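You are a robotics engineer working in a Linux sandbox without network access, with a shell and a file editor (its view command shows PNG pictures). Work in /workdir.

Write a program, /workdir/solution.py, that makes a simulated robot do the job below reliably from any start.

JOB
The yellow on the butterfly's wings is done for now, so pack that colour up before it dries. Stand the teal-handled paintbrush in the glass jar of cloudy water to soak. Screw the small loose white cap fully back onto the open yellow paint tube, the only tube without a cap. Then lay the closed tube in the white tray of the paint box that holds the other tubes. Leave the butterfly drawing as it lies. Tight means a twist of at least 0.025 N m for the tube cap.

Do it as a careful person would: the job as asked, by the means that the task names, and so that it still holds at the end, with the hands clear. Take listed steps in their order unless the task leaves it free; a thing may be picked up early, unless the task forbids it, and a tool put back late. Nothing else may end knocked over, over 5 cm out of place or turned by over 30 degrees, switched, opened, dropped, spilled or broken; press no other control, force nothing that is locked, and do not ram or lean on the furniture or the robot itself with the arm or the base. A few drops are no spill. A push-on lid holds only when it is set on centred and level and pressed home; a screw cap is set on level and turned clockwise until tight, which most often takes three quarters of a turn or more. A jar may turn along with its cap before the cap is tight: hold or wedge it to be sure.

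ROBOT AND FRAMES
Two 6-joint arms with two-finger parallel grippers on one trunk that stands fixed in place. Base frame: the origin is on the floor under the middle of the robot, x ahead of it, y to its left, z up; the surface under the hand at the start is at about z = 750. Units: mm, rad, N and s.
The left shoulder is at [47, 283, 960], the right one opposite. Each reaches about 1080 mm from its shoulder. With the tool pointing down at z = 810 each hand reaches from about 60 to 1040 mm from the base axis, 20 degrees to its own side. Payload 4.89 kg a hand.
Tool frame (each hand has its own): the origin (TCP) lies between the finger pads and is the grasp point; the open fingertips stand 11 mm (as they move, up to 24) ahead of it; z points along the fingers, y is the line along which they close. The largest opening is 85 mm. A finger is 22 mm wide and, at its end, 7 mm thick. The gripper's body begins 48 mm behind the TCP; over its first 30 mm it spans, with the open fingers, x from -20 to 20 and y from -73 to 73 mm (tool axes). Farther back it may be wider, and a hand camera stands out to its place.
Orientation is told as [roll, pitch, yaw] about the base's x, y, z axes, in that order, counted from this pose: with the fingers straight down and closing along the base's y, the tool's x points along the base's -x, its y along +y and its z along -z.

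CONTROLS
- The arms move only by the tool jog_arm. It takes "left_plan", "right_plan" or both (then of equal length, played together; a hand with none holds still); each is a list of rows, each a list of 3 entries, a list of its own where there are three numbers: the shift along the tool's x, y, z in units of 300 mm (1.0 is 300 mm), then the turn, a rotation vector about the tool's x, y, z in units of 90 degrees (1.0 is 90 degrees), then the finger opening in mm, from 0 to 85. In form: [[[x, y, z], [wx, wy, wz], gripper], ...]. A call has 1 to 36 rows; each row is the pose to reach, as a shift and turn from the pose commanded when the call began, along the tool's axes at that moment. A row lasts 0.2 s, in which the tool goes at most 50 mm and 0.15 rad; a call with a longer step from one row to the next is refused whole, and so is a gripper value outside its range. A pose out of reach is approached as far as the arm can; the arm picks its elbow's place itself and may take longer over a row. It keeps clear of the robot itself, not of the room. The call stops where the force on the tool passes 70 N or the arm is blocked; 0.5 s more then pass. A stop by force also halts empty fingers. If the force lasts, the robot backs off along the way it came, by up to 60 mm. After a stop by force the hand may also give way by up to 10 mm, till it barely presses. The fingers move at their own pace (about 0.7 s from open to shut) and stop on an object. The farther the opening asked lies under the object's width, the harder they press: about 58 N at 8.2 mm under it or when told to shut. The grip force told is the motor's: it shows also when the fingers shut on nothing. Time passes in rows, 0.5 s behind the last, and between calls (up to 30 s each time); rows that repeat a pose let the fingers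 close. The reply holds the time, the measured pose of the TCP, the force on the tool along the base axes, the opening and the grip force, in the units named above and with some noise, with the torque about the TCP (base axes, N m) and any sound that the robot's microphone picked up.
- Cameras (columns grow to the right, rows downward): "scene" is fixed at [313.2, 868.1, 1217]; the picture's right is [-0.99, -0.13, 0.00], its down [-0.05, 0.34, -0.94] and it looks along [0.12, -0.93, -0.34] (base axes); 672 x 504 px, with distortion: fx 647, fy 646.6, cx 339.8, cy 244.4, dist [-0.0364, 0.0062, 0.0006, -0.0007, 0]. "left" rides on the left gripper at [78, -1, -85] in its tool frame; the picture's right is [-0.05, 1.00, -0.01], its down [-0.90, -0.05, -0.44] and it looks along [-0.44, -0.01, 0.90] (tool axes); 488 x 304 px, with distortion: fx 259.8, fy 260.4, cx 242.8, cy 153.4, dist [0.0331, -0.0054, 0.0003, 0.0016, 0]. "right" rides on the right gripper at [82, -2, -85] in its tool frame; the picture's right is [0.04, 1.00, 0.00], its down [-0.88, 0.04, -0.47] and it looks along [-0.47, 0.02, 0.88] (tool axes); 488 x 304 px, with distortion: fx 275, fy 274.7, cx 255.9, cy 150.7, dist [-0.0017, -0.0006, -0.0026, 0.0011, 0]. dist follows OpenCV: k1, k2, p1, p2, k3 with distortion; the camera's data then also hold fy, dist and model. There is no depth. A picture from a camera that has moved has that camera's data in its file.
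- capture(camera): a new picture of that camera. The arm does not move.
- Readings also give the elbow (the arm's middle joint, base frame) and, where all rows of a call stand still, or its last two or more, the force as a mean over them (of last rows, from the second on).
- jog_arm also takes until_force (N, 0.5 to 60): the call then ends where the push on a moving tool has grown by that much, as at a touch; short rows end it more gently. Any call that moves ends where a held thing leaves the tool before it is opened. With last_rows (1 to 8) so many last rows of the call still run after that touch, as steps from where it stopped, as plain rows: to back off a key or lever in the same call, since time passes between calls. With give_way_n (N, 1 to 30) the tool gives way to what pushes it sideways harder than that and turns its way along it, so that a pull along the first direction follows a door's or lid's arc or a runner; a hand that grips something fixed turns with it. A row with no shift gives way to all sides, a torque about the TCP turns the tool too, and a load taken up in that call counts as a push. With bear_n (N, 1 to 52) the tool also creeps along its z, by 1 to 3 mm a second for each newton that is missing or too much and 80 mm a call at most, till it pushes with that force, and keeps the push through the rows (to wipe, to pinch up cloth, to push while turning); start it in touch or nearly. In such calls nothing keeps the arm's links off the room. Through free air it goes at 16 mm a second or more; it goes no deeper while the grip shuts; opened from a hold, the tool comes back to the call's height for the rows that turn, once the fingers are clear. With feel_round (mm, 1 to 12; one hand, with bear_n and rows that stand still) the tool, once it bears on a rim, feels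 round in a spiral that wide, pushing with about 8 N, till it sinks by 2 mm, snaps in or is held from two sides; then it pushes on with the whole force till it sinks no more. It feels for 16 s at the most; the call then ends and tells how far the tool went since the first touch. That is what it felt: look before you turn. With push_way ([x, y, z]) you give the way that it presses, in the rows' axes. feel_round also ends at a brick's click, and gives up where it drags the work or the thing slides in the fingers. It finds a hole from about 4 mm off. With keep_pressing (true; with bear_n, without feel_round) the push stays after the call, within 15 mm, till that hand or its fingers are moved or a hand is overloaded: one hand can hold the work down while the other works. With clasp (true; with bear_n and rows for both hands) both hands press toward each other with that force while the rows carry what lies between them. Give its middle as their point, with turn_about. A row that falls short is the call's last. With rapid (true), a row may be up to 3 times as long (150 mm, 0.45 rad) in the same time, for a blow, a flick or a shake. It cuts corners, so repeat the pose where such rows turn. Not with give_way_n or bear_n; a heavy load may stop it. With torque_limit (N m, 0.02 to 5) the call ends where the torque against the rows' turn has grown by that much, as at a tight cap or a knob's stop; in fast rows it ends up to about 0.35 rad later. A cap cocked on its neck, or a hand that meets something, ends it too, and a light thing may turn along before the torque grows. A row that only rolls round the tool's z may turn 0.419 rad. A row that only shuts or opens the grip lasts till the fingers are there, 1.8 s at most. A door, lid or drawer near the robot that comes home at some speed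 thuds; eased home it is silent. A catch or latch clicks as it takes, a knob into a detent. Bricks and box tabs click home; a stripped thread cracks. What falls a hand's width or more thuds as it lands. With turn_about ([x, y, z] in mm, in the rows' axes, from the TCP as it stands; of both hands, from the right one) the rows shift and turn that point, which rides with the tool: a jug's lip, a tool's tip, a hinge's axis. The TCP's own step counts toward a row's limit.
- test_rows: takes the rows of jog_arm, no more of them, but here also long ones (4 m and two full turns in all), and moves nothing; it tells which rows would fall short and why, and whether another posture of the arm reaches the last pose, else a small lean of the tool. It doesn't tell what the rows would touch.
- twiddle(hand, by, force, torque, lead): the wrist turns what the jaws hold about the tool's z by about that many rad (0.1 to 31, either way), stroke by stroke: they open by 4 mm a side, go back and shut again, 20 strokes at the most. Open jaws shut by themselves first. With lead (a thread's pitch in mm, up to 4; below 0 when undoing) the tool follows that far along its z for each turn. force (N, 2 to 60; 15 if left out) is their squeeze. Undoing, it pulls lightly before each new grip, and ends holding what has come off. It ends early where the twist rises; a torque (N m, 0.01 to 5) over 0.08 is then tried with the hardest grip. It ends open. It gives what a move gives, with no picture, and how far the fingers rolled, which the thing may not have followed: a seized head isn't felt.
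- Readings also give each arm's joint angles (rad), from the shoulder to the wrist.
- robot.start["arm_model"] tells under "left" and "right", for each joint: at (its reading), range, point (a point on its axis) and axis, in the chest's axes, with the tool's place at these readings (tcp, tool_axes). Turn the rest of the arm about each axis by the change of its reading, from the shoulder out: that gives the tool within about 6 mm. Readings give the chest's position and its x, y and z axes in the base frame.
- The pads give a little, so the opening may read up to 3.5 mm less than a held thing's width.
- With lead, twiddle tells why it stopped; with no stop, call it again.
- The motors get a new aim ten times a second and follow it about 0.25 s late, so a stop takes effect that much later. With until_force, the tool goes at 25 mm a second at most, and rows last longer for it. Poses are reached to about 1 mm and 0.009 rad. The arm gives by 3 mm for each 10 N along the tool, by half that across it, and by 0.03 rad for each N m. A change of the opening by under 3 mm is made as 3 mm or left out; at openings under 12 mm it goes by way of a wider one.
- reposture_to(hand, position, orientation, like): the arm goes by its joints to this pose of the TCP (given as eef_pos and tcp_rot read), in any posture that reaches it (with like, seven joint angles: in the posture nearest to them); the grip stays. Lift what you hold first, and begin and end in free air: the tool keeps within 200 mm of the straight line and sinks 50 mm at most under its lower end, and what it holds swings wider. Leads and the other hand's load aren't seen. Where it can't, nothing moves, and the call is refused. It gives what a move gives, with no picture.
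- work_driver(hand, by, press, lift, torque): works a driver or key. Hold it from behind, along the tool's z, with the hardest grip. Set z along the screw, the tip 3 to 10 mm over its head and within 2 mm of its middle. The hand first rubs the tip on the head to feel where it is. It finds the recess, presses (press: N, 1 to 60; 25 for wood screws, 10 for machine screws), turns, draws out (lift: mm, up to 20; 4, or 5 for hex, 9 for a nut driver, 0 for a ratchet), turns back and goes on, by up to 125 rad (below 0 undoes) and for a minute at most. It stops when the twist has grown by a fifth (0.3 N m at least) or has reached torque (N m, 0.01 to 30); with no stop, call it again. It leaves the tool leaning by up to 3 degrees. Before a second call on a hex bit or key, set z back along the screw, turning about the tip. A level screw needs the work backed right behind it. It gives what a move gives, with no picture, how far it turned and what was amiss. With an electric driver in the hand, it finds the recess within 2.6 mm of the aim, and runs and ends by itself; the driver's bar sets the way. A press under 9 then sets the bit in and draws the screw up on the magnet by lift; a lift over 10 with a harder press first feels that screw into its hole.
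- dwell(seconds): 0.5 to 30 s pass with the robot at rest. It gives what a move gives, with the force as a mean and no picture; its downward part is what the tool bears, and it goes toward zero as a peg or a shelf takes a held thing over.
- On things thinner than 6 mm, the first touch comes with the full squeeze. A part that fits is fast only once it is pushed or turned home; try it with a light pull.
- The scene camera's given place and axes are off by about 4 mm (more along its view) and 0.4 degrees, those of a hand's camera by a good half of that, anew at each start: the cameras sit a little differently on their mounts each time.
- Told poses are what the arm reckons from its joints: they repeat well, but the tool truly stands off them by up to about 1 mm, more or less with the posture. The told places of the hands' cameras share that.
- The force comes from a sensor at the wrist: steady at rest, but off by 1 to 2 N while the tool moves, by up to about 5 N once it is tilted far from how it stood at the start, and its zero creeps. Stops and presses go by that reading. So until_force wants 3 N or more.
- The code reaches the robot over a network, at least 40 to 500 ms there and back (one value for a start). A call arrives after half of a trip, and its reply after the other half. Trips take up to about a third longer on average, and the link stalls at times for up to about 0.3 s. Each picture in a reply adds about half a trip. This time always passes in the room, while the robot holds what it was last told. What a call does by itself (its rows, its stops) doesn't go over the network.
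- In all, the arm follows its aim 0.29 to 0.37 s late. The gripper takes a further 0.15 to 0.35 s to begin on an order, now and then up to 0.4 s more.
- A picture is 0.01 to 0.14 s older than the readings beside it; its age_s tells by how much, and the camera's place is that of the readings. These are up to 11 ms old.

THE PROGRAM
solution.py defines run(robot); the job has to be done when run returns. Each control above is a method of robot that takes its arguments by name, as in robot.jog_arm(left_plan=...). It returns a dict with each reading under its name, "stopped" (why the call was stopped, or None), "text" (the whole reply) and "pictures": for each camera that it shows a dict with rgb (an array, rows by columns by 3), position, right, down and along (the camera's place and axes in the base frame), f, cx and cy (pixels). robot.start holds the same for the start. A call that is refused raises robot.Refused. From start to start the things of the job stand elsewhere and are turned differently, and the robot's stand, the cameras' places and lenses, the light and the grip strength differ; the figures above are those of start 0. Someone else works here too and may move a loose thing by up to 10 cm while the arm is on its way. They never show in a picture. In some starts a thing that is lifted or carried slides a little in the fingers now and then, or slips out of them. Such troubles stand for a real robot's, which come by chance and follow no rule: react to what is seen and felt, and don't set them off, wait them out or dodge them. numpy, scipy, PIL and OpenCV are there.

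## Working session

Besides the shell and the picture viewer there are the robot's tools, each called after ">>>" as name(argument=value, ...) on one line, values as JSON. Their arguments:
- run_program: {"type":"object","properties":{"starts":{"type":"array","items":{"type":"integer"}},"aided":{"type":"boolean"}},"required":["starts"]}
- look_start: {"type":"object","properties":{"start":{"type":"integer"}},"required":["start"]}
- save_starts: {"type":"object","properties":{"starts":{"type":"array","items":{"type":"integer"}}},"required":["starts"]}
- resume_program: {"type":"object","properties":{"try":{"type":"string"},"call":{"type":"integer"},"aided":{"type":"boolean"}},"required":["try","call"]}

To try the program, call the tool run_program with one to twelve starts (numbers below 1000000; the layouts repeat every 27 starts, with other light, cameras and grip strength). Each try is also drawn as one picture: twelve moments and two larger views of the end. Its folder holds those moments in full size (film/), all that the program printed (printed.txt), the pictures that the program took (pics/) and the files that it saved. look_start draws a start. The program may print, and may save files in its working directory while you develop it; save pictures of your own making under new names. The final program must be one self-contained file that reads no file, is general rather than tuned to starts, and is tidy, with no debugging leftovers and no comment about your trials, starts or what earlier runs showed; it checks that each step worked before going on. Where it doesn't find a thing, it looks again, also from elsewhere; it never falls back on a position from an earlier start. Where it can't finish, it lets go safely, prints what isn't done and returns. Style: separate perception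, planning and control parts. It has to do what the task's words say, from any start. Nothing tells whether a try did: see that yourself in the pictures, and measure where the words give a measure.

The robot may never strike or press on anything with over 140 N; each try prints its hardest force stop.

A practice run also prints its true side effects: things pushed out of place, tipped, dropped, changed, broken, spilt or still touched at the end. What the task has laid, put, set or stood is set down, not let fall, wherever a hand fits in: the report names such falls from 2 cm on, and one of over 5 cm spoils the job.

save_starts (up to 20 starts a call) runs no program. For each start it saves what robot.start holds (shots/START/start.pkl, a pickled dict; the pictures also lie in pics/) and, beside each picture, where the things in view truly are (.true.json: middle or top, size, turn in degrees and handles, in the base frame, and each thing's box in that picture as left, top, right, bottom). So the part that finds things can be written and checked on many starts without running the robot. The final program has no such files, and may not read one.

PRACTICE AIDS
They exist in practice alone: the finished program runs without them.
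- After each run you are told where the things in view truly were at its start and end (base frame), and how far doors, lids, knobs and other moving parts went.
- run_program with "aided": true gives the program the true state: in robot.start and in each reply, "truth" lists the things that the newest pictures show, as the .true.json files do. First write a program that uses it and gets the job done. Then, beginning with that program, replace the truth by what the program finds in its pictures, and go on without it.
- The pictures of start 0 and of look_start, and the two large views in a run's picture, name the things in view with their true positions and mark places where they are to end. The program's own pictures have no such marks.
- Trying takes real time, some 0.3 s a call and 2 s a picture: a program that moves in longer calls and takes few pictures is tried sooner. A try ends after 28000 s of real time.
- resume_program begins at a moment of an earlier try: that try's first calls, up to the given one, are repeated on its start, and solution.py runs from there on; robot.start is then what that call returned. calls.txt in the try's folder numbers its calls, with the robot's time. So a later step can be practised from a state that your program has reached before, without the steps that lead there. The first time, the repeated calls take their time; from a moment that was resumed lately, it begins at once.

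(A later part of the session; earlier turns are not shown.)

```bash
cd /workdir && cat src/a_head.py src/b_view.py src/c_find.py
```

```text
"""Packs up the yellow paint: brush into the water jar, cap onto the tube, tube into its tray.

The left hand moves the brush and turns the cap; the right hand holds the tube and lays it away.
Lengths are in mm, angles in rad, forces in N, all in the base frame unless said otherwise.
"""
from contextlib import suppress
from dataclasses import dataclass, replace

import cv2
import numpy as np
from scipy.optimize import least_squares, minimize
from scipy.spatial.transform import Rotation

# ======================================================================================
# Geometry
# ======================================================================================

X, Y, Z = np.eye(3)
DOWN = np.diag([-1.0, 1.0, -1.0])


def unit(v):
    return np.asarray(v, float) / np.linalg.norm(v)


def turn(axis, angle):
    return Rotation.from_rotvec(unit(axis) * angle).as_matrix()


def rotvec(matrix):
    return Rotation.from_matrix(matrix).as_rotvec()


def heading(angle):
    return np.array([np.cos(angle), np.sin(angle), 0.0])


def azimuth(v):
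    return float(np.arctan2(v[1], v[0]))


def wrap(angle):
    return (angle + np.pi) % (2 * np.pi) - np.pi


def at_height(point, z):
    return np.array([point[0], point[1], z], float)


def level_distance(a, b):
    return float(np.hypot(a[0] - b[0], a[1] - b[1]))


def tool_axes(yaw, lean=0.0):
    """Fingers down with the camera behind them as seen along yaw, then leant ahead by lean."""
    return turn(Z, yaw) @ turn(Y, -lean) @ DOWN


def circle(count):
    angles = np.linspace(0, 2 * np.pi, count, endpoint=False)
    return np.c_[np.cos(angles), np.sin(angles), np.zeros(count)]


# ======================================================================================
# Perception
# ======================================================================================

FINGER_HALF_WIDTH = 11.0


def fingertip_reach(opening):
    """How far the fingertips stand ahead of the TCP."""
    return float(np.interp(opening, [0, 14, 30, 50, 70, 85], [24, 24, 23.1, 20.5, 16, 10.8]))


def box_corners(xs, ys, zs):
    return np.array([[x, y, z] for x in xs for y in ys for z in zs], float)


def finger_boxes(opening):
    """Boxes in the tool frame that enclose both fingers."""
    tip, pad = fingertip_reach(opening), opening / 2
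    boxes = []
    for side in (-1, 1):
        boxes.append(box_corners((-13, 14), (side * (pad - 2), side * (pad + 11)), (tip - 40, tip + 3)))
        boxes.append(box_corners((-16, 16), (side * pad, side * (pad + 23)), (tip - 50, tip - 14)))
        boxes.append(box_corners((-22, 22), (side * pad, side * (pad + 50)), (tip - 80, tip - 38)))
    return boxes


def blur(layer, sigma):
    return cv2.GaussianBlur(layer, (0, 0), sigma)


def ramp(values, low, high):
    return np.clip((values - low) / (high - low), 0, 1).astype(np.float32)


def read_pixels(layer, pixels):
    pixels = np.asarray(pixels, np.float32)
    grid = pixels.reshape(-1, pixels.shape[-2] if pixels.ndim > 1 else 1, 2)
    values = cv2.remap(layer, grid, None, cv2.INTER_LINEAR)
    return values.reshape(pixels.shape[:-1] + layer.shape[2:])


class View:
    """One picture with its camera model, and its colours told relative to the wooden table's."""

    def __init__(self, picture, hidden=(), shift=0.0):
        self.rgb = np.asarray(picture["rgb"], np.float32)
        self.position = np.asarray(picture["position"], float) + shift
        self.axes = np.array([picture["right"], picture["down"], picture["along"]], float)
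        self.focal = np.array([picture["f"], picture.get("fy", picture["f"])], float)
        self.middle = np.array([picture["cx"], picture["cy"]], float)
        self.dist = np.asarray(picture.get("dist", np.zeros(5)), float)

        self.clear = np.zeros(self.rgb.shape[:2], np.float32)
        self.clear[1:-1, 1:-1] = 1
        for corners in hidden:
            self.hide(corners)

        red, green, blue = np.moveaxis(np.log(blur(self.rgb, 0.6) + 12), 2, 0)
        cool, greenish, light = blue - red, green - red, (red + green + blue) / 3
        lit = (self.clear > 0) & (light > np.median(light) - 0.6)
        wood = lit & (np.abs(cool - np.percentile(cool[lit], 25)) < 0.1)
        self.cool = cool - np.median(cool[wood])
        self.greenish = greenish - np.median(greenish[wood])
        self.light = light - np.median(light[wood])
        self.grey = ramp(self.cool, 0.08, 0.22)
        self.yellow = ramp(self.greenish - self.cool, 0.2, 0.5) * ramp(self.greenish, -0.12, -0.02)
        self.teal = ramp(self.greenish, 0.22, 0.42) * ramp(self.cool, 0.25, 0.45)

    def hide(self, corners):
        """Leaves a convex body, and what lies behind it, out of all searches."""
        cv2.fillConvexPoly(self.clear, cv2.convexHull(self.project(corners).round().astype(np.int32)), 0)

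    def project(self, points, shift=0.0):
        local = (np.asarray(points, float) - self.position - shift) @ self.axes.T
        x, y = np.moveaxis(np.clip(local[..., :2] / np.maximum(local[..., 2:], 1.0), -4, 4), -1, 0)
        k1, k2, p1, p2, k3 = self.dist
        r2 = np.minimum(x * x + y * y, 2.5)
        gain = 1 + r2 * (k1 + r2 * (k2 + r2 * k3))
        bent = np.stack([x * gain + 2 * p1 * x * y + p2 * (r2 + 2 * x * x),
                         y * gain + 2 * p2 * x * y + p1 * (r2 + 2 * y * y)], -1)
        return bent * self.focal + self.middle

    def rays(self, pixels):
        matrix = np.array([[self.focal[0], 0, self.middle[0]], [0, self.focal[1], self.middle[1]], [0, 0, 1]])
        flat = cv2.undistortPoints(np.asarray(pixels, float).reshape(-1, 1, 2), matrix, self.dist)[:, 0]
        return np.c_[flat, np.ones(len(flat))] @ self.axes

    def on_plane(self, pixels, point, normal=Z):
        rays = self.rays(pixels)
        return self.position + rays * ((point - self.position) @ normal / (rays @ normal))[:, None]

    def sample(self, layer, points):
        return read_pixels(layer, self.project(points))

    def pixels_per_mm(self, point):
        return self.focal[0] / ((point - self.position) @ self.axes[2])


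def likeness(view, points, other_view, other_points):
    """The correlation of the colours that two views show at corresponding points."""
    seen = view.sample(view.clear, points) * other_view.sample(other_view.clear, other_points) > 0.99
    if seen.sum() < 100:
        return 0.0
    first, second = view.sample(view.rgb, points[seen]), other_view.sample(other_view.rgb, other_points[seen])
    first, second = first - first.mean(axis=0), second - second.mean(axis=0)
    return float((first * second).sum() / max(np.linalg.norm(first) * np.linalg.norm(second), 1.0))


def novelty(before, after, level):
    """Marks where a view differs from an earlier one that was taken from about the same place."""
    rows, columns = np.indices(after.clear.shape)
    points = after.on_plane(np.c_[columns.ravel(), rows.ravel()], level * Z).reshape(*rows.shape, 3)
    old, new = (np.log(blur(rgb, 0.8) + 12) for rgb in (before.sample(before.rgb, points), after.rgb))
    change = np.abs(new - old - np.median(new - old, axis=(0, 1))).max(axis=2)
    edges = cv2.morphologyEx(old, cv2.MORPH_GRADIENT, np.ones((3, 3), np.uint8)).max(axis=2)
    return ramp(change - 0.3 * edges, 0.02, 0.07) * (before.sample(before.clear, points) > 0.99)


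def level_grid(centre, half, step):
    """Points of a level square; rows run along x, columns along y."""
    offsets = np.arange(-half, half + step / 2, step)
    return centre + offsets[:, None, None] * X + offsets[None, :, None] * Y


@dataclass
class Pose:
    """Where a thing lies on the table, and how well its pattern matched there."""
    point: np.ndarray
    yaw: float = 0.0
    score: float = 0.0

    def place(self, points):
        return self.point + np.asarray(points, float) @ turn(Z, self.yaw).T


def patch(xs, ys, z, step=2.0):
    return np.array([[x, y, z] for x in np.arange(xs[0], xs[1] + 0.01, step)
                     for y in np.arange(ys[0], ys[1] + 0.01, step)], float)


def rings(radii, z, count=24):
    return np.vstack([circle(count) * radius + z * Z for radius in radii])


def pattern_score(view, pattern, pose):
    """A pattern is a list of (layer, points, weight): the weighted sum of the layers' means."""
    total = 0.0
    for layer, points, weight in pattern:
        pixels = view.project(pose.place(points))
        clear = read_pixels(view.clear, pixels)
        total += weight * (read_pixels(layer, pixels) * clear).sum() / max(clear.sum(), 0.5 * len(points))
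    return float(total)


def stamp(points, step):
    cells = np.round(points[:, :2] / step).astype(int)
    reach = np.abs(cells).max()
    kernel = np.zeros((2 * reach + 1, 2 * reach + 1), np.float32)
    np.add.at(kernel, tuple((cells + reach).T), 1 / len(points))
    return kernel


def spread(flat, points, step):
    """The mean of a level map over the points, for every place of their origin."""
    return cv2.filter2D(flat, -1, stamp(points, step), borderType=cv2.BORDER_CONSTANT)


def peak(scores):
    return np.unravel_index(scores.argmax(), scores.shape)


def search_pattern(view, pattern, centre, half, step, yaws=(0.0,)):
    """The best pose of a pattern within a square of the table."""
    grid = level_grid(centre, half, step)
    maps = [view.sample(layer * view.clear, grid + points[:, 2].mean() * Z) for layer, points, _ in pattern]
    best, best_yaw = np.full(grid.shape[:2], -np.inf), np.zeros(grid.shape[:2])
    for yaw in yaws:
        scores = sum(weight * spread(flat, points @ turn(Z, yaw).T, step)
                     for flat, (_, points, weight) in zip(maps, pattern))
        best_yaw[scores > best] = yaw
        best = np.maximum(best, scores)
    return Pose(grid[peak(best)], best_yaw[peak(best)])


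def refine_pose(score, pose, shift=2.0, swing=0.0):
    """Climbs from a pose to the nearest maximum of score(pose)."""
    scales = np.array([shift, shift, swing] if swing else [shift, shift])

    def moved(change):
        change = change * scales
        return Pose(pose.point + [change[0], change[1], 0], pose.yaw + (change[2] if swing else 0))

    simplex = np.vstack([np.zeros(len(scales)), np.eye(len(scales))])
    fit = minimize(lambda change: -score(moved(change)), simplex[0], method="Nelder-Mead",
                   options={"initial_simplex": simplex, "xatol": 0.02, "fatol": 1e-4, "maxfev": 200})
    best = moved(fit.x)
    return Pose(best.point, best.yaw, -fit.fun)


def refine_pattern(view, pattern, pose, shift=2.0, swing=0.0):
    return refine_pose(lambda trial: pattern_score(view, pattern, trial), pose, shift, swing)


# ---- Brush: its pose is the middle of the teal handle, with yaw toward the blunt end ----

BRUSH_RADIUS = 3.5
BRUSH_TEAL_LENGTH = 121
BRUSH_TIP = -102
BRUSH_END = 98


def find_brush(view, centre, half):
    table = centre[2]
    teal = view.teal * view.clear
    blobs = cv2.morphologyEx((teal > 0.3).astype(np.uint8), cv2.MORPH_CLOSE, np.ones((7, 7), np.uint8))
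    count, labels, stats, _ = cv2.connectedComponentsWithStats(blobs)
    best = None
    for label in range(1, count):
        if stats[label, cv2.CC_STAT_AREA] < 30:
            continue
        rows, columns = np.nonzero(labels == label)
        points = view.on_plane(np.c_[columns, rows], (table + BRUSH_RADIUS) * Z)
        weights = teal[rows, columns] + 1e-3
        middle = np.average(points, axis=0, weights=weights)
        variances, directions = np.linalg.eigh(np.cov(points[:, :2].T, aweights=weights))
        if variances[0] > 4.0 ** 2 or np.abs(middle - centre).max() > half:
            continue
        along = np.r_[directions[:, 1], 0]
        steps = np.arange(-130.0, 130.0)
        covered = steps[view.sample(teal, middle + steps[:, None] * along) > 0.4]
        if len(covered) < 0.5 * BRUSH_TEAL_LENGTH or abs(np.ptp(covered) / BRUSH_TEAL_LENGTH - 1) > 0.18:
            continue
        middle = middle + along * (covered[0] + covered[-1]) / 2
        beyond = (np.ptp(covered) / 2 + np.arange(4.0, 26.0))[:, None] * along
        ahead, behind = (view.sample(view.light, middle + side * beyond).mean() for side in (1, -1))
        found = Pose(at_height(middle, table), azimuth(along if ahead < behind else -along), abs(ahead - behind))
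        if best is None or found.score > best.score:
            best = found
    return best


# ---- Jar ----

JAR_RADIUS = 37
JAR_HEIGHT = 92
JAR_FLOOR = 6


def dark_lines(view):
    return ramp(cv2.morphologyEx(view.light, cv2.MORPH_BLACKHAT, np.ones((7, 7), np.uint8)), 0.05, 0.25)


def find_jar(view, centre, half):
    """Looks for the dark lines of the glass rim all round a patch of cloudy water."""
    step = 2.0
    grid = level_grid(centre, half, step)
    lines = view.sample(dark_lines(view) * view.clear, grid + (JAR_HEIGHT - 6) * Z)
    lines = cv2.dilate(lines, np.ones((3, 3), np.uint8))
    arcs = np.sort([spread(lines, arc, step) for arc in np.split(circle(72) * 31, 12)], axis=0)
    cloudy = ramp(view.greenish, 0.01, 0.06) * (1 - ramp(view.cool, 0.15, 0.25)) * view.clear
    water = spread(view.sample(cloudy, grid + JAR_HEIGHT / 2 * Z), rings((6, 12, 18, 24), 0), step)
    busy = spread(lines, rings((4, 9, 14), 0), step)
    scores = arcs[:8].mean(axis=0) * (0.25 + 0.75 * water) * (1 - busy)
    cell = peak(scores)
    return Pose(grid[cell], 0.0, float(scores[cell])) if scores[cell] > 0.22 else None


def jar_stayed(before, after, jar):
    """Whether two pictures of the fixed camera show the same where the jar's water is."""
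    across = heading(azimuth(jar - before.position) + np.pi / 2)
    points = jar + patch((-JAR_RADIUS - 12, JAR_RADIUS + 12), (-20, 60), 0) @ [across, Z, X]
    log("jar stayed", likeness(before, points, after, points))  # DEV
    return likeness(before, points, after, points) > 0.8


def brush_in_jar(view, jar):
    """Whether teal shows along some line that stands on the jar's floor and passes its mouth."""
    feet = jar + rings((0, 16, 32), JAR_FLOOR, 16)
    mouths = jar + rings((8, 16, 22, 28), JAR_HEIGHT, 72)
    ways = mouths[None] - feet[:, None]
    ways /= np.linalg.norm(ways, axis=2, keepdims=True)
    points = feet[:, None, None] + ways[:, :, None] * np.arange(95.0, 156.0, 6)[:, None]
    log("brush in jar", view.sample(view.teal * view.clear, points).mean(axis=2).max())  # DEV
    return view.sample(view.teal * view.clear, points).mean(axis=2).max() > 0.7


# ---- Tube: its pose is its middle, with yaw toward the neck ----

TUBE_TAIL, TUBE_SHOULDER, TUBE_NECK = -35.0, 29.5, 35.0
TUBE_LABEL = 10.5
TUBE_SLOPE = 0.09


def tube_axis_point(along):
    """A point of the lying tube's axis, which rises from the flat tail to the round shoulder."""
    return np.array([along, 0.0, 4.7 + TUBE_SLOPE * along])


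def tube_outline(margin):
    """Points that far outside the outline of the lying tube, the neck left out."""
    points = []
    for along in np.arange(TUBE_TAIL + 2, TUBE_SHOULDER - 1, 2):
        half = np.interp(along, [-28, 0, TUBE_SHOULDER], [10, 8.3, 7.1]) + margin
        points += [tube_axis_point(along) + side * half * Y for side in (-1, 1)]
    points += [tube_axis_point(TUBE_TAIL - margin) + y * Y for y in np.linspace(-8, 8, 16)]
    points += [tube_axis_point(TUBE_SHOULDER + margin) + y * Y for y in (-6.2, -5.8, 5.8, 6.2)]
    return np.array(points)


def tube_label(margin):
    angles = circle(32)
    points = np.sign(angles) * np.abs(angles) ** 0.7 * [14.5 + margin, 7.5 + margin, 0] + TUBE_LABEL * X
    points[:, 2] = 4.7 + TUBE_SLOPE * points[:, 0] + np.interp(points[:, 0], [-4, 25], [4, 7]) * np.abs(angles[:, 0])
    return points


def find_tube(view, centre, half):
    solid = np.maximum(view.grey, view.yellow)
    solid = cv2.morphologyEx(solid, cv2.MORPH_CLOSE, np.ones((3, 3), np.uint8))
    shape = [(solid, patch((-32, 26), (-5, 5), 5), 1.0),
             (solid, np.vstack([tube_outline(5), tube_outline(8), patch((48, 52), (-8, 8), 5)]), -1.0),
             (view.yellow, patch((0, 22), (-4, 4), 9), 0.3),
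             (view.yellow, patch((-32, -10), (-6, 6), 4), -0.5)]
    edges = [(solid, np.vstack([tube_outline(-0.7), tube_outline(-1.8)]), 1.0),
             (solid, np.vstack([tube_outline(0.7), tube_outline(1.8)]), -1.0),
             (view.yellow, np.vstack([tube_label(-1), tube_label(-2.5)]), 0.5),
             (view.yellow, np.vstack([tube_label(1), tube_label(2.5)]), -0.5)]
    rough = search_pattern(view, shape, centre, half, 2.5, np.radians(np.arange(0, 360, 10)))
    rough = refine_pattern(view, shape, rough, 2.0, 0.06)
    if rough.score < 0.72:
        return None
    both_ways = [rough, Pose(rough.place([-5.5, 0, 0]), rough.yaw + np.pi)]
    best = max((refine_pattern(view, edges, pose, 1.5, 0.03) for pose in both_ways), key=lambda pose: pose.score)
    return best if best.score > np.interp(view.pixels_per_mm(best.point), [0.7, 1.6], [0.42, 0.62]) else None


def wears_cap(view, tube):
    """Whether the tube's own colour goes on beyond where its bare neck would end."""
    body = np.median(view.sample(view.cool, tube.place(patch((-30, -10), (-6, 6), 4))))
    points = patch((TUBE_NECK + 2, TUBE_NECK + 6), (-3, 3), tube_axis_point(TUBE_NECK)[2], 1)
    log("wears cap", pattern_score(view, [(ramp(view.cool, 0.25 * body, 0.75 * body), points, 1.0)], tube))  # DEV
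    return pattern_score(view, [(ramp(view.cool, 0.25 * body, 0.75 * body), points, 1.0)], tube) > 0.7


# ---- Tray: its pose is the middle of its two rows of tubes, with yaw toward their tails ----

SLOT_PITCH = 17.0
SLOTS = np.array([[x, y, 0.0] for x in (-41.3, 41.3) for y in SLOT_PITCH * np.arange(-4, 5)])
TRAY_TOP = 17.0


def slot_points(points):
    return (SLOTS[:, None] + points[None]).reshape(-1, 3)


def printed(view):
    """Marks what is neither white nor light grey."""
    white = (view.grey > 0.9) & (view.clear > 0) & (view.light > -0.3)
    if white.sum() < 50:
        return np.ones_like(view.grey)
    tint = np.hypot(view.cool - np.median(view.cool[white]), view.greenish - np.median(view.greenish[white]))
    return np.maximum(ramp(tint, 0.15, 0.45), ramp(-view.light, 0.7, 1.1))


def find_tray(view, centre, half):
    colour = printed(view)
    label = -TUBE_LABEL
    bands = [(colour, slot_points(patch((label - 9, label + 9), (-4.5, 4.5), 14, 3)), 1.0),
             (colour, slot_points(patch((16, 31), (-6, 6), 12, 3)), -0.5),
             (colour, slot_points(patch((-41, -29), (-6, 6), 14, 3)), -0.5),
             (view.grey, np.vstack([patch((-86, -80), (-84, 78), 14, 6), patch((54, 84), (-84, 78), 14, 6)]), 0.5),
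             (view.grey, np.vstack([patch((-112, -100), (-84, 78), 14, 6), patch((100, 112), (-84, 78), 14, 6)]), -0.3)]
    flanks = np.vstack([patch((label - 11, label + 15), (y, y), 12.5) for y in (-8.5, 8.5)])
    ends = np.vstack([patch((x - 1, x + 1), (-3, 3), 14) for x in (label - 16, label + 16)])
    labels = [(colour, slot_points(patch((label - 13, label + 13), (-4, 4), 13.5)), 1.0),
              (colour, slot_points(flanks), -0.7),
              (colour, slot_points(ends), -0.3)]
    rough = search_pattern(view, bands, centre, half, 3.0, np.radians(np.arange(0, 360, 6)))
    rough = refine_pattern(view, bands, rough, 3.0, 0.03)
    if rough.score < 0.75:
        return None
    near = max((Pose(rough.place(y * Y), rough.yaw + swing) for y in range(-8, 9, 2) for swing in np.radians(range(-8, 9))),
               key=lambda pose: pattern_score(view, labels, pose))
    fits = [refine_pattern(view, labels, Pose(near.place(slots * SLOT_PITCH * Y), near.yaw), 1.5, 0.015)
            for slots in (-1, 0, 1)]
    return max(fits, key=lambda pose: pose.score + pattern_score(view, bands + tray_sides(view), pose))


def tray_sides(view):
    inside = np.vstack([patch((-80, 80), (y, y + 4), 15, 4) for y in (-82, 78)])
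    outside = np.vstack([patch((-80, 80), (y, y + 4), 15, 4) for y in (-101, 97)])
    return [(view.grey, inside, 0.5), (view.grey, outside, -0.5)]


def find_empty_slot(view, tray):
    """The slot that shows neither a label nor lettering, as the pose of a tube's tail direction."""
    colour, lettering = printed(view), dark_lines(view)
    contents = [(colour, patch((-20, 0), (-4, 4), 13), 1.0), (lettering, patch((-18, 22), (-3, 3), 12, 1), 1.5)]
    slots = [Pose(tray.place(slot), tray.yaw) for slot in SLOTS]
    slots = [slot for slot in slots if view.sample(view.clear, slot.place(contents[1][1])).mean() > 0.9]
    for slot in slots:
        slot.score = pattern_score(view, contents, slot)
    emptiest = min(slots, key=lambda slot: slot.score, default=None)
    return emptiest if emptiest is not None and emptiest.score < 0.35 else None


def tray_stayed(before, after, tray):
    """Whether a later view shows the tray where an earlier one did."""
    points = patch((-92, 92), (-92, 92), TRAY_TOP - 4)
    known = tray.place(points)
    fit = refine_pose(lambda pose: likeness(before, known, after, pose.place(points)), tray, 2.0, 0.02)
    log("tray again", fit, fit.point - tray.point)  # DEV
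    return fit.score > 0.6 and np.linalg.norm(fit.place(SLOTS) - tray.place(SLOTS), axis=1).max() < 4


def find_laid_tube(before, after, centre, half):
    """The closed tube on any ground, as what is new in a view. Its pose does not tell cap from tail."""
    new = novelty(before, after, centre[2] + 10)
    around = np.vstack([patch((-44, 44), (y, y + 4), 10) for y in (-19, 15)]
                       + [patch((x, x + 10), (-10, 10), 10) for x in (-52, 42)])
    pattern = [(new, patch((-38, 38), (-8, 8), 10), 1.0), (new, around, -1.0)]
    rough = search_pattern(after, pattern, centre, half, 2.5, np.radians(np.arange(-90, 90, 10)))
    best = refine_pattern(after, pattern, rough, 2.0, 0.06)
    log("laid tube", best)  # DEV
    return best if best.score > 0.35 else None


def lies_in_slot(tube, slot):
    along, across, _ = np.abs(turn(Z, -slot.yaw) @ (tube.point - slot.point))
    log("in slot", along, across, np.sin(tube.yaw - slot.yaw))  # DEV
    return along < 10 and across < 7 and abs(np.sin(tube.yaw - slot.yaw)) < 0.17
```

```bash
cd /workdir && cat src/d_cap.py src/e_plan.py src/f_control.py
```

```text
# ---- Cap: its pose is its middle; when it lies on its side, yaw is toward its closed top ----

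CAP_LENGTH = 12.0
CAP_MOUTH_RADIUS, CAP_TOP_RADIUS = 5.5, 4.6


def above_surroundings(layer, reach):
    steps = np.clip(128 + 80 * layer, 0, 255).astype(np.uint8)
    return (steps.astype(np.float32) - cv2.medianBlur(steps, 2 * int(reach) + 1)) / 80


def find_cap(view, centre, half):
    """A small colourless speck with bare table all round it, whichever way up it lies."""
    reach = 14 * view.pixels_per_mm(centre)
    cooler, lighter = (above_surroundings(layer, reach) for layer in (view.cool, view.light))
    speck = np.maximum(ramp(cooler, 0.04, 0.12), ramp(np.abs(lighter), 0.12, 0.35))
    colourless = ramp(cooler, -0.2, -0.08) * (1 - view.teal) * ramp(view.light, -1.6, -1.2)
    bare = (1 - speck) * (1 - view.yellow) * ramp(view.light, -1.3, -0.9)
    paper = ramp(view.cool, 0.15, 0.3)
    fits = []
    for ground in (bare * (1 - paper), 0.95 * bare * paper):
        pattern = [(speck * colourless, rings((1, 2.5, 3.5, 4.5), 7), 1.0),
                   (ground, rings((9.5, 11), 7), 0.7), (ground, rings((13, 16, 19), 5), 1.3)]
        fits.append(refine_pattern(view, pattern, search_pattern(view, pattern, centre, half, 1.5), 1.5))
    best = max(fits, key=lambda pose: pose.score)
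    return best if best.score > 2.5 else None


def end_ring(view, pose, radius):
    """The lightness round the upper end of a standing cap."""
    return view.sample(view.light, pose.place(rings([radius], CAP_LENGTH)))


def fit_cap_end(view, centre, half):
    """Either end of a standing cap shows from above as a light ring round a darker middle."""
    def contrast(pose):
        return end_ring(view, pose, 4.0) - end_ring(view, pose, 2.3)

    rough = find_cap(view, centre, half)
    if rough is None:
        return None
    start = max((Pose(point) for point in rough.place(patch((-7, 7), (-7, 7), 0, 0.5))),
                key=lambda pose: np.percentile(contrast(pose), 20))
    best = refine_pose(lambda pose: np.sqrt(np.clip(contrast(pose), 0, None)).mean(), start, 0.4)
    return Pose(best.point, 0.0, float(np.percentile(contrast(best), 20)))


def find_standing_cap(view, centre, half):
    end = fit_cap_end(view, centre, half)
    return end if end and end.score > 0.13 else None


def silhouette(view, points):
    """Evenly spaced pixels round the outline of a convex body."""
    hull = cv2.convexHull(view.project(points).astype(np.float32))[:, 0]
    hull = np.vstack([hull, hull[:1]])
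    way = np.r_[0, np.cumsum(np.linalg.norm(np.diff(hull, axis=0), axis=1))]
    stations = np.linspace(0, way[-1], 48, endpoint=False)
    return np.c_[np.interp(stations, way, hull[:, 0]), np.interp(stations, way, hull[:, 1])]


def lying_cap_rims(margin):
    across = circle(24) @ [Y, Z, X]
    return np.vstack([side * (CAP_LENGTH / 2 + margin) * X + radius * Z + (radius + margin) * across
                      for side, radius in ((-1, CAP_MOUTH_RADIUS), (1, CAP_TOP_RADIUS))])


def fit_lying_cap(view, point, yaws):
    """For each yaw, where the cap's outline and its dark ends match best."""
    reach = 14 * view.pixels_per_mm(point)
    cooler, lighter = (above_surroundings(layer, reach) for layer in (view.cool, view.light))
    body = ramp(cooler, 0, max(view.sample(cooler, point + rings((1, 2, 3), 8)).mean(), 0.05))
    dark = ramp(-lighter, 0.2, 1.2)
    solid = np.maximum(body, ramp(-lighter, 0.4, 0.8))

    def score(pose):
        total = sum(weight * read_pixels(solid, silhouette(view, pose.place(lying_cap_rims(margin)))).mean()
                    for margin, weight in ((-0.7, 1.0), (0.7, -1.0)))
        facing = unit(view.position - pose.point) @ heading(pose.yaw)
        end = [CAP_LENGTH / 2, 0, CAP_TOP_RADIUS] if facing > 0 else [-CAP_LENGTH / 2, 0, CAP_MOUTH_RADIUS]
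        return total + abs(facing) * view.sample(dark, pose.place(end + np.arange(-2, 3)[:, None] * Y)).mean()

    return [refine_pose(score, Pose(point, yaw), 0.8) for yaw in yaws]


def study_cap(views, point):
    """From views all round: "upright", "inverted" or "lying" with the cap's pose, or None if it is no cap."""
    finds = [(view, fit_cap_end(view, point, 40)) for view in views]
    finds = [(view, pose) for view, pose in finds if pose and level_distance(pose.point, point) < 10]
    if len(finds) < max(2, len(views) - 1):
        return None
    log("ring", [round(pose.score, 2) for _, pose in finds])  # DEV
    if min(pose.score for _, pose in finds) > 0.17:
        broad = np.mean([end_ring(view, pose, 5.0) - end_ring(view, pose, 1.5) for view, pose in finds])
        log("broad", broad)  # DEV
        return "inverted" if broad > 0.65 else "upright", Pose(np.mean([pose.point for _, pose in finds], axis=0))
    yaws = np.radians(np.arange(0, 360, 7.5))
    fits = max(zip(*(fit_lying_cap(view, point, yaws) for view, _ in finds)),
               key=lambda poses: sum(pose.score for pose in poses))
    return "lying", Pose(np.mean([pose.point for pose in fits], axis=0), fits[0].yaw)


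def find_dot(view, layer, point, axes, radius, leeway):
    """Where a layer stands out most above a ring round it, in the x-y plane of axes: the pixel and the contrast."""
    offsets = level_grid(np.zeros(3), leeway + radius, 0.25)
    layer = blur(layer, 0.8)
    values = view.sample(layer, point + offsets @ axes.T)
    ring = np.max([view.sample(layer, point + (offsets + radius * way) @ axes.T) for way in circle(16)], axis=0)
    cell = peak(values - ring)
    middle, contrast = offsets[cell], float(values[cell] - ring[cell])
    for _ in range(3 if contrast > 0 else 0):
        weights = np.clip(values - ring[cell], 0, None) * (np.linalg.norm(offsets - middle, axis=2) < radius)
        middle = np.tensordot(weights, offsets, 2) / weights.sum()
    return view.project(point + axes @ middle), contrast


def locate_neck(sightings, guess):
    """The dot of paint in the tube's neck, from (view, tool axes) of a hand that rolls round it."""
    dots = []
    for view, axes in sightings:
        pixel, contrast = find_dot(view, view.rgb[..., :2].mean(axis=2) - view.rgb[..., 2], guess, axes, 3.5, 8)
        log("neck dot", pixel, contrast)  # DEV
        if contrast > 12:
            dots.append((view, axes, pixel))
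    if len(dots) < 3:
        return None

    def errors(unknowns):
        point, camera_shift = unknowns[:3], unknowns[3:]
        misses = [view.project(point, axes @ camera_shift) - pixel for view, axes, pixel in dots]
        return np.r_[np.ravel(misses), 0.3 * camera_shift, 0.15 * (point - guess) @ dots[0][1][:, 2]]

    fit = least_squares(errors, np.r_[guess, 0, 0, 0], loss="soft_l1")
    log("neck", fit.x[:3] - guess, fit.x[3:], fit.fun[:-4])  # DEV
    return fit.x[:3] if np.median(np.abs(fit.fun[:-4])) < 1.0 else None


def locate_mouth(sightings, reach):
    """The held cap's dark mouth in the tool frame, from (other hand's view, TCP, tool axes)."""
    dots = []
    for view, position, axes in sightings:
        pixel, contrast = find_dot(view, -np.log(view.rgb.mean(axis=2) + 12), position + reach * axes[:, 2], axes, 4.2, 8)
        log("mouth dot", pixel, contrast)  # DEV
        if contrast > 0.5:
            dots.append((view, position, axes, pixel))
    if len(dots) < 3:
        return None

    def errors(unknowns):
        mouth, camera_shift = unknowns[:3], unknowns[3:]
        misses = [view.project(position + axes @ mouth, camera_shift) - pixel for view, position, axes, pixel in dots]
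        return np.r_[np.ravel(misses), 0.15 * camera_shift, 0.05 * (mouth[2] - reach)]

    fit = least_squares(errors, np.r_[reach * Z, 0, 0, 0], loss="soft_l1")
    log("mouth", fit.x[:3] - reach * Z, fit.x[3:], fit.fun[:-4])  # DEV
    return fit.x[:3] if np.median(np.abs(fit.fun[:-4])) < 1.0 else None


# ======================================================================================
# Planning
# ======================================================================================

ROW_SHIFT, ROW_TURN = 42.0, 0.14


class Kinematics:
    """One arm's chain of joints, to tell beforehand which tool paths it can follow."""

    def __init__(self, model, chest_position, chest_axes):
        chest = np.array(chest_axes, float)
        self.rest = np.array(model["at"])
        self.limits = np.array(model["range"])
        self.points = np.array(model["point"]) @ chest + chest_position
        self.hinges = np.array(model["axis"]) @ chest
        self.tcp = np.array(model["tcp"]) @ chest + chest_position
        self.tool = Rotation.from_matrix((np.array(model["tool_axes"]) @ chest).T).as_matrix()
        self.moving = self.limits[:, 1] > self.limits[:, 0]

    def forward(self, joints):
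        rotation, offset, hinges, points = np.eye(3), np.zeros(3), [], []
        turns = Rotation.from_rotvec(self.hinges * (joints - self.rest)[:, None]).as_matrix()
        for point, hinge, step in zip(self.points, self.hinges, turns):
            hinges.append(rotation @ hinge)
            points.append(rotation @ point + offset)
            rotation = rotation @ step
            offset = points[-1] - rotation @ point
        position = rotation @ self.tcp + offset
        jacobian = np.c_[np.cross(hinges, position - np.array(points)) / 300, hinges].T
        return position, rotation @ self.tool, jacobian

    def solve(self, position, axes, joints):
        for _ in range(12):
            reached, reached_axes, jacobian = self.forward(joints)
            error = np.r_[(position - reached) / 300, rotvec(axes @ reached_axes.T)]
            if np.linalg.norm(error) < 1e-3:
                return joints
            joints = joints + np.linalg.solve(jacobian.T @ jacobian + 1e-3 * np.eye(len(joints)), jacobian.T @ error)
        return None

    def is_easy(self, joints):
        """Within the joints' ranges, with neither elbow nor wrist stretched out."""
        room = np.minimum(joints - self.limits[:, 0], self.limits[:, 1] - joints)[self.moving].min()
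        return room > 0.02 and joints[3] > 0.3 and np.sin(joints[5]) > 0.3

    def follow(self, poses, joints):
        """The joint angles at the end of a path, or None if the arm cannot follow it."""
        for position, axes in poses:
            joints = self.solve(position, axes, joints)
            if joints is None or not self.is_easy(joints):
                return None
        return joints


def glide(start, end, shift=ROW_SHIFT, long_way=False):
    """Poses along a straight line, one a row; the tool rolls the short or the long way round."""
    (position, axes), (goal, goal_axes) = start, end
    cross = np.cross(axes[:, 2], goal_axes[:, 2])
    sine = np.linalg.norm(cross)
    swing = cross * np.arctan2(sine, axes[:, 2] @ goal_axes[:, 2]) / max(sine, 1e-9)
    roll = azimuth((Rotation.from_rotvec(swing).as_matrix() @ axes).T @ goal_axes[:, 0])
    if long_way:
        roll -= np.copysign(2 * np.pi, roll)
    rows = int(max(np.linalg.norm(goal - position) / shift, np.linalg.norm(np.r_[swing, roll]) / ROW_TURN)) + 1
    return [(position + (goal - position) * part,
             Rotation.from_rotvec(swing * part).as_matrix() @ axes @ turn(Z, roll * part))
            for part in np.arange(1, rows + 1) / rows]


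def nearest(poses, pose):
    return int(np.argmin([np.linalg.norm(position - pose[0]) + 200 * np.linalg.norm(axes - pose[1])
                          for position, axes in poses]))


def balls_along(start, end, radius):
    """A rod as rows of (x, y, z, radius)."""
    count = int(np.linalg.norm(np.subtract(end, start)) / max(radius, 15)) + 2
    return np.c_[np.linspace(start, end, count), np.full(count, radius)]


HAND_BALLS = np.array([[0, 0, 0, 28], [0, 25, -40, 28], [0, -25, -40, 28], [0, 28, -75, 36], [0, -28, -75, 36],
                       [0, 0, -120, 45], [0, 0, -170, 45], [0, 0, -240, 65], [50, 0, -115, 25], [85, 0, -92, 30]], float)


def placed(balls, position, axes):
    return np.c_[balls[:, :3] @ axes.T + position, balls[:, 3]]


def clearance(balls, obstacles):
    gaps = np.linalg.norm(balls[:, None, :3] - obstacles[None, :, :3], axis=2) - balls[:, 3:] - obstacles[:, 3]
    return float(gaps.min())


def plan_route(kinematics, joints, start, end, body, obstacles, cruise):
    """The lowest path up, across and down that the arm can follow clear of the obstacles."""
    needed = min(5.0, clearance(placed(body, *start), obstacles) - 1)
    for long_way in (False, True):
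        for height in cruise + np.array([0, 60, 120, 180, 260]):
            raised = [(at_height(position, max(position[2], height)), axes) for position, axes in (start, end)]
            route = glide(start, raised[0]) + glide(*raised, long_way=long_way) + glide(raised[1], end)
            if all(clearance(placed(body, *pose), obstacles) > needed for pose in route):
                if kinematics.follow(route, joints) is not None:
                    return route
                break
    return None


@dataclass
class Grasp:
    """How to take a thing that lies on the table. Lengths count from its pose, along its yaw."""
    name: str
    find: object
    ends: tuple
    width: float
    along: float
    yaws: tuple
    gap: float
    soft: bool = False
    hover: float = 65.0
    raised: float = 0.0

    def hover_poses(self, pose):
        return [(pose.place(self.hover * Z), tool_axes(pose.yaw + yaw)) for yaw in np.radians(self.yaws)]


BRUSH = Grasp("brush", find_brush, (BRUSH_TIP, BRUSH_END), 6.8, along=20, yaws=(0, 180), gap=0, hover=115)
OPEN_TUBE = Grasp("tube", find_tube, (TUBE_TAIL, TUBE_NECK), 15.5, along=16, yaws=(0, 180), gap=0.3, soft=True)
CLOSED_TUBE = replace(OPEN_TUBE, ends=(TUBE_TAIL, TUBE_SHOULDER + CAP_LENGTH), yaws=(180, 0), gap=1.5)
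STRAY_TUBE = replace(OPEN_TUBE, ends=(-38, 38), along=0, soft=False, hover=90, raised=25)
STANDING_CAP = Grasp("cap", find_standing_cap, (-6, 6), 10.0, along=0, yaws=(-45, 0, -90, 45), gap=2.5)
LYING_CAP = replace(STANDING_CAP, along=-12.5, yaws=(0, 180), gap=0.5)


@dataclass
class Load:
    """What a hand holds, and the tool pose at which it lay on the table."""
    grasp: Grasp
    pose: Pose
    home: tuple

    def in_hand(self, points):
        """Points of the thing in the tool frame."""
        position, axes = self.home
        return (self.pose.place(points) - position) @ axes

    @property
    def box(self):
        half = self.grasp.width / 2 + 4
        return self.in_hand(box_corners(np.add(self.grasp.ends, (-4, 4)), (-half, half), (-4, 2 * half - 4)))

    @property
    def balls(self):
        radius = self.grasp.width / 2
        return balls_along(*self.in_hand([[end, 0, radius] for end in self.grasp.ends]), radius)

    def turned_round(self):
        """Tool poses that lay the thing where it was, but the other way round."""
        position, axes = self.home
        spins = [turn(Z, angle) for angle in np.radians([180, 160, -160, 140, -140, 120, -120])]
        return [(self.pose.point + spin @ (position - self.pose.point), spin @ axes) for spin in spins]


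def slot_poses(slot, height):
    """Tool poses with the held tube that high over its slot. The tool leans where the arm is short of reach."""
    tips = slot.place([-CLOSED_TUBE.along - 1, 0, TRAY_TOP + height])
    leant = [(tips + FINGER_HALF_WIDTH * lean * Z, tool_axes(slot.yaw, lean)) for lean in (0, 0.07, 0.14, 0.21, 0.28)]
    return [(position - fingertip_reach(CLOSED_TUBE.width) * axes[:, 2], axes) for position, axes in leant]


HOLDING_TILT = np.radians(58)
HOLDING_AXES = turn(X, HOLDING_TILT) @ tool_axes(np.pi / 2)


def facing_axes(slope):
    """Axes of the left hand in line with a thing that the right hand holds up, and that lay with this slope."""
    return turn(X, HOLDING_TILT + slope - np.pi / 2) @ DOWN


# ======================================================================================
# Control
# ======================================================================================

MAX_ROWS = 36
FINGER_STEP = 3.3
SOFT_SQUEEZE, OOZING_SQUEEZE, FIRM_SQUEEZE = 4.6, 11.7, 18.0


class Setback(Exception):
    """A step did not work out; it may be tried again."""


class Dropped(Setback):
    """What a hand held has left its fingers."""


class Link:
    """The robot and its latest readings."""

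    def __init__(self, robot):
        self.robot, self.readings = robot, robot.start

    def call(self, control, **arguments):
        try:
            self.readings = getattr(self.robot, control)(**arguments)
        except self.robot.Refused as refusal:
            raise Setback(f"the robot refused a move ({refusal})") from refusal
        trace(self, control, arguments)  # DEV
        return self.readings["stopped"]

    def picture(self, camera):
        return self.robot.capture(camera=camera)["pictures"][camera]


class Arm:
    """One arm. Its aim is the pose last commanded, from which the rows of a call count."""

    def __init__(self, link, side):
        self.link, self.side = link, side
        start = link.readings
        self.kinematics = Kinematics(start["arm_model"][side], start["chest position"], start["chest axes"])
        self.aim = self.pose
        self.opening = min(self.width, 85.0)
        self.camera_shift = np.zeros(3)
        self.load = None

    def reading(self, name):
        return np.array(self.link.readings[f"{self.side}_{name}"], float)

    @property
    def pose(self):
        return self.reading("eef_pos"), Rotation.from_euler("xyz", self.reading("tcp_rot")).as_matrix() @ DOWN

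    @property
    def width(self):
        return float(self.reading("gripper_width"))

    @property
    def squeeze(self):
        return float(self.reading("grasp_force"))

    @property
    def joints(self):
        return self.reading("joint angles")

    @property
    def holding(self):
        return self.width > 2.5 and self.squeeze > 1.5

    def look(self):
        position, axes = self.pose
        boxes = finger_boxes(self.width) + ([self.load.box] if self.load else [])
        return View(self.link.picture(self.side), [box @ axes.T + position for box in boxes], axes @ self.camera_shift)

    def play(self, poses, **options):
        """Runs through the poses, one a row. Returns why the robot stopped early, or None."""
        for first in range(0, len(poses), MAX_ROWS):
            part = poses[first:first + MAX_ROWS]
            origin, frame = self.aim
            rows = [[(frame.T @ (position - origin) / 300).tolist(),
                     (rotvec(frame.T @ axes) / (np.pi / 2)).tolist(), float(self.opening)] for position, axes in part]
            stopped = self.link.call("jog_arm", **{f"{self.side}_plan": rows}, **options)
            self.aim = part[-1]
            if not stopped and np.linalg.norm(self.pose[0] - self.aim[0]) > 8:
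                stopped = "it fell short"
            if stopped:
                self.aim = self.pose
                return stopped
        return None

    def check_load(self):
        if not self.load or self.holding:
            return
        name = self.load.grasp.name
        self.press_harder()
        if self.holding:
            raise Setback(f"the {name} was coming loose in the fingers")
        self.load = None
        raise Dropped(f"the {name} is not in the fingers")

    def follow(self, poses, **options):
        """Runs through the poses; tells whether the force or torque limit among the options ended that."""
        for _ in range(4):
            stopped = self.play(poses, **options)
            self.check_load()
            if not stopped or "left the tool" not in stopped:
                break
            poses = poses[nearest(poses, self.aim):]
        if stopped and "asked" not in stopped:
            raise Setback(f"the {self.side} arm stopped on its way: {stopped}")
        return bool(stopped)

    def move(self, position, axes=None, shift=ROW_SHIFT):
        goal = (position, self.aim[1] if axes is None else axes)
        self.follow(glide(self.aim, goal, shift) + [goal])

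    def move_by(self, change, shift=ROW_SHIFT):
        self.move(self.aim[0] + change, shift=shift)

    def trim(self, position, axes, tolerance=0.4):
        """Corrects the aim until the measured pose is the one wanted."""
        for _ in range(3):
            reached, reached_axes = self.pose
            if np.linalg.norm(position - reached) < tolerance:
                break
            self.move(self.aim[0] + position - reached, axes @ reached_axes.T @ self.aim[1])
        self.aim = position, axes

    def feel(self, change, force=4.0, shift=2.0):
        """Moves slowly until something is touched; tells whether it was."""
        position, axes = self.aim
        return self.follow(glide(self.aim, (position + change, axes), shift), until_force=force)

    def rest(self, rows=3):
        self.follow([self.aim] * rows)

    def set_fingers(self, opening):
        self.opening = float(np.clip(opening, 0, 85))
        self.play([self.aim])

    def release(self):
        self.load = None
        self.set_fingers(self.width + 7)

    def close_firmly(self, width):
        """An opening asked only a little under a thing's width makes the fingers hunt and grip anew."""
        self.set_fingers(width - 4)
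        self.rest(6)

    def press_harder(self):
        self.set_fingers(self.opening - FINGER_STEP)
        log("  harder", self.opening, self.width, self.squeeze)  # DEV

    def close_softly(self, width):
        """Closes a little at a time. The fingers take no small step, so each goes by way of a wider opening."""
        wanted = width - 0.3
        for _ in range(10):
            if self.width < wanted + FINGER_STEP:
                self.set_fingers(wanted + 2.5 * FINGER_STEP)
            self.set_fingers(wanted + FINGER_STEP)
            self.set_fingers(wanted)
            self.rest(6)
            log("  squeeze", wanted, self.width, self.squeeze)  # DEV
            if SOFT_SQUEEZE < self.squeeze < OOZING_SQUEEZE:
                return
            wanted += -0.45 if self.squeeze <= SOFT_SQUEEZE else 0.3
        raise Setback("the fingers found no gentle hold")
```

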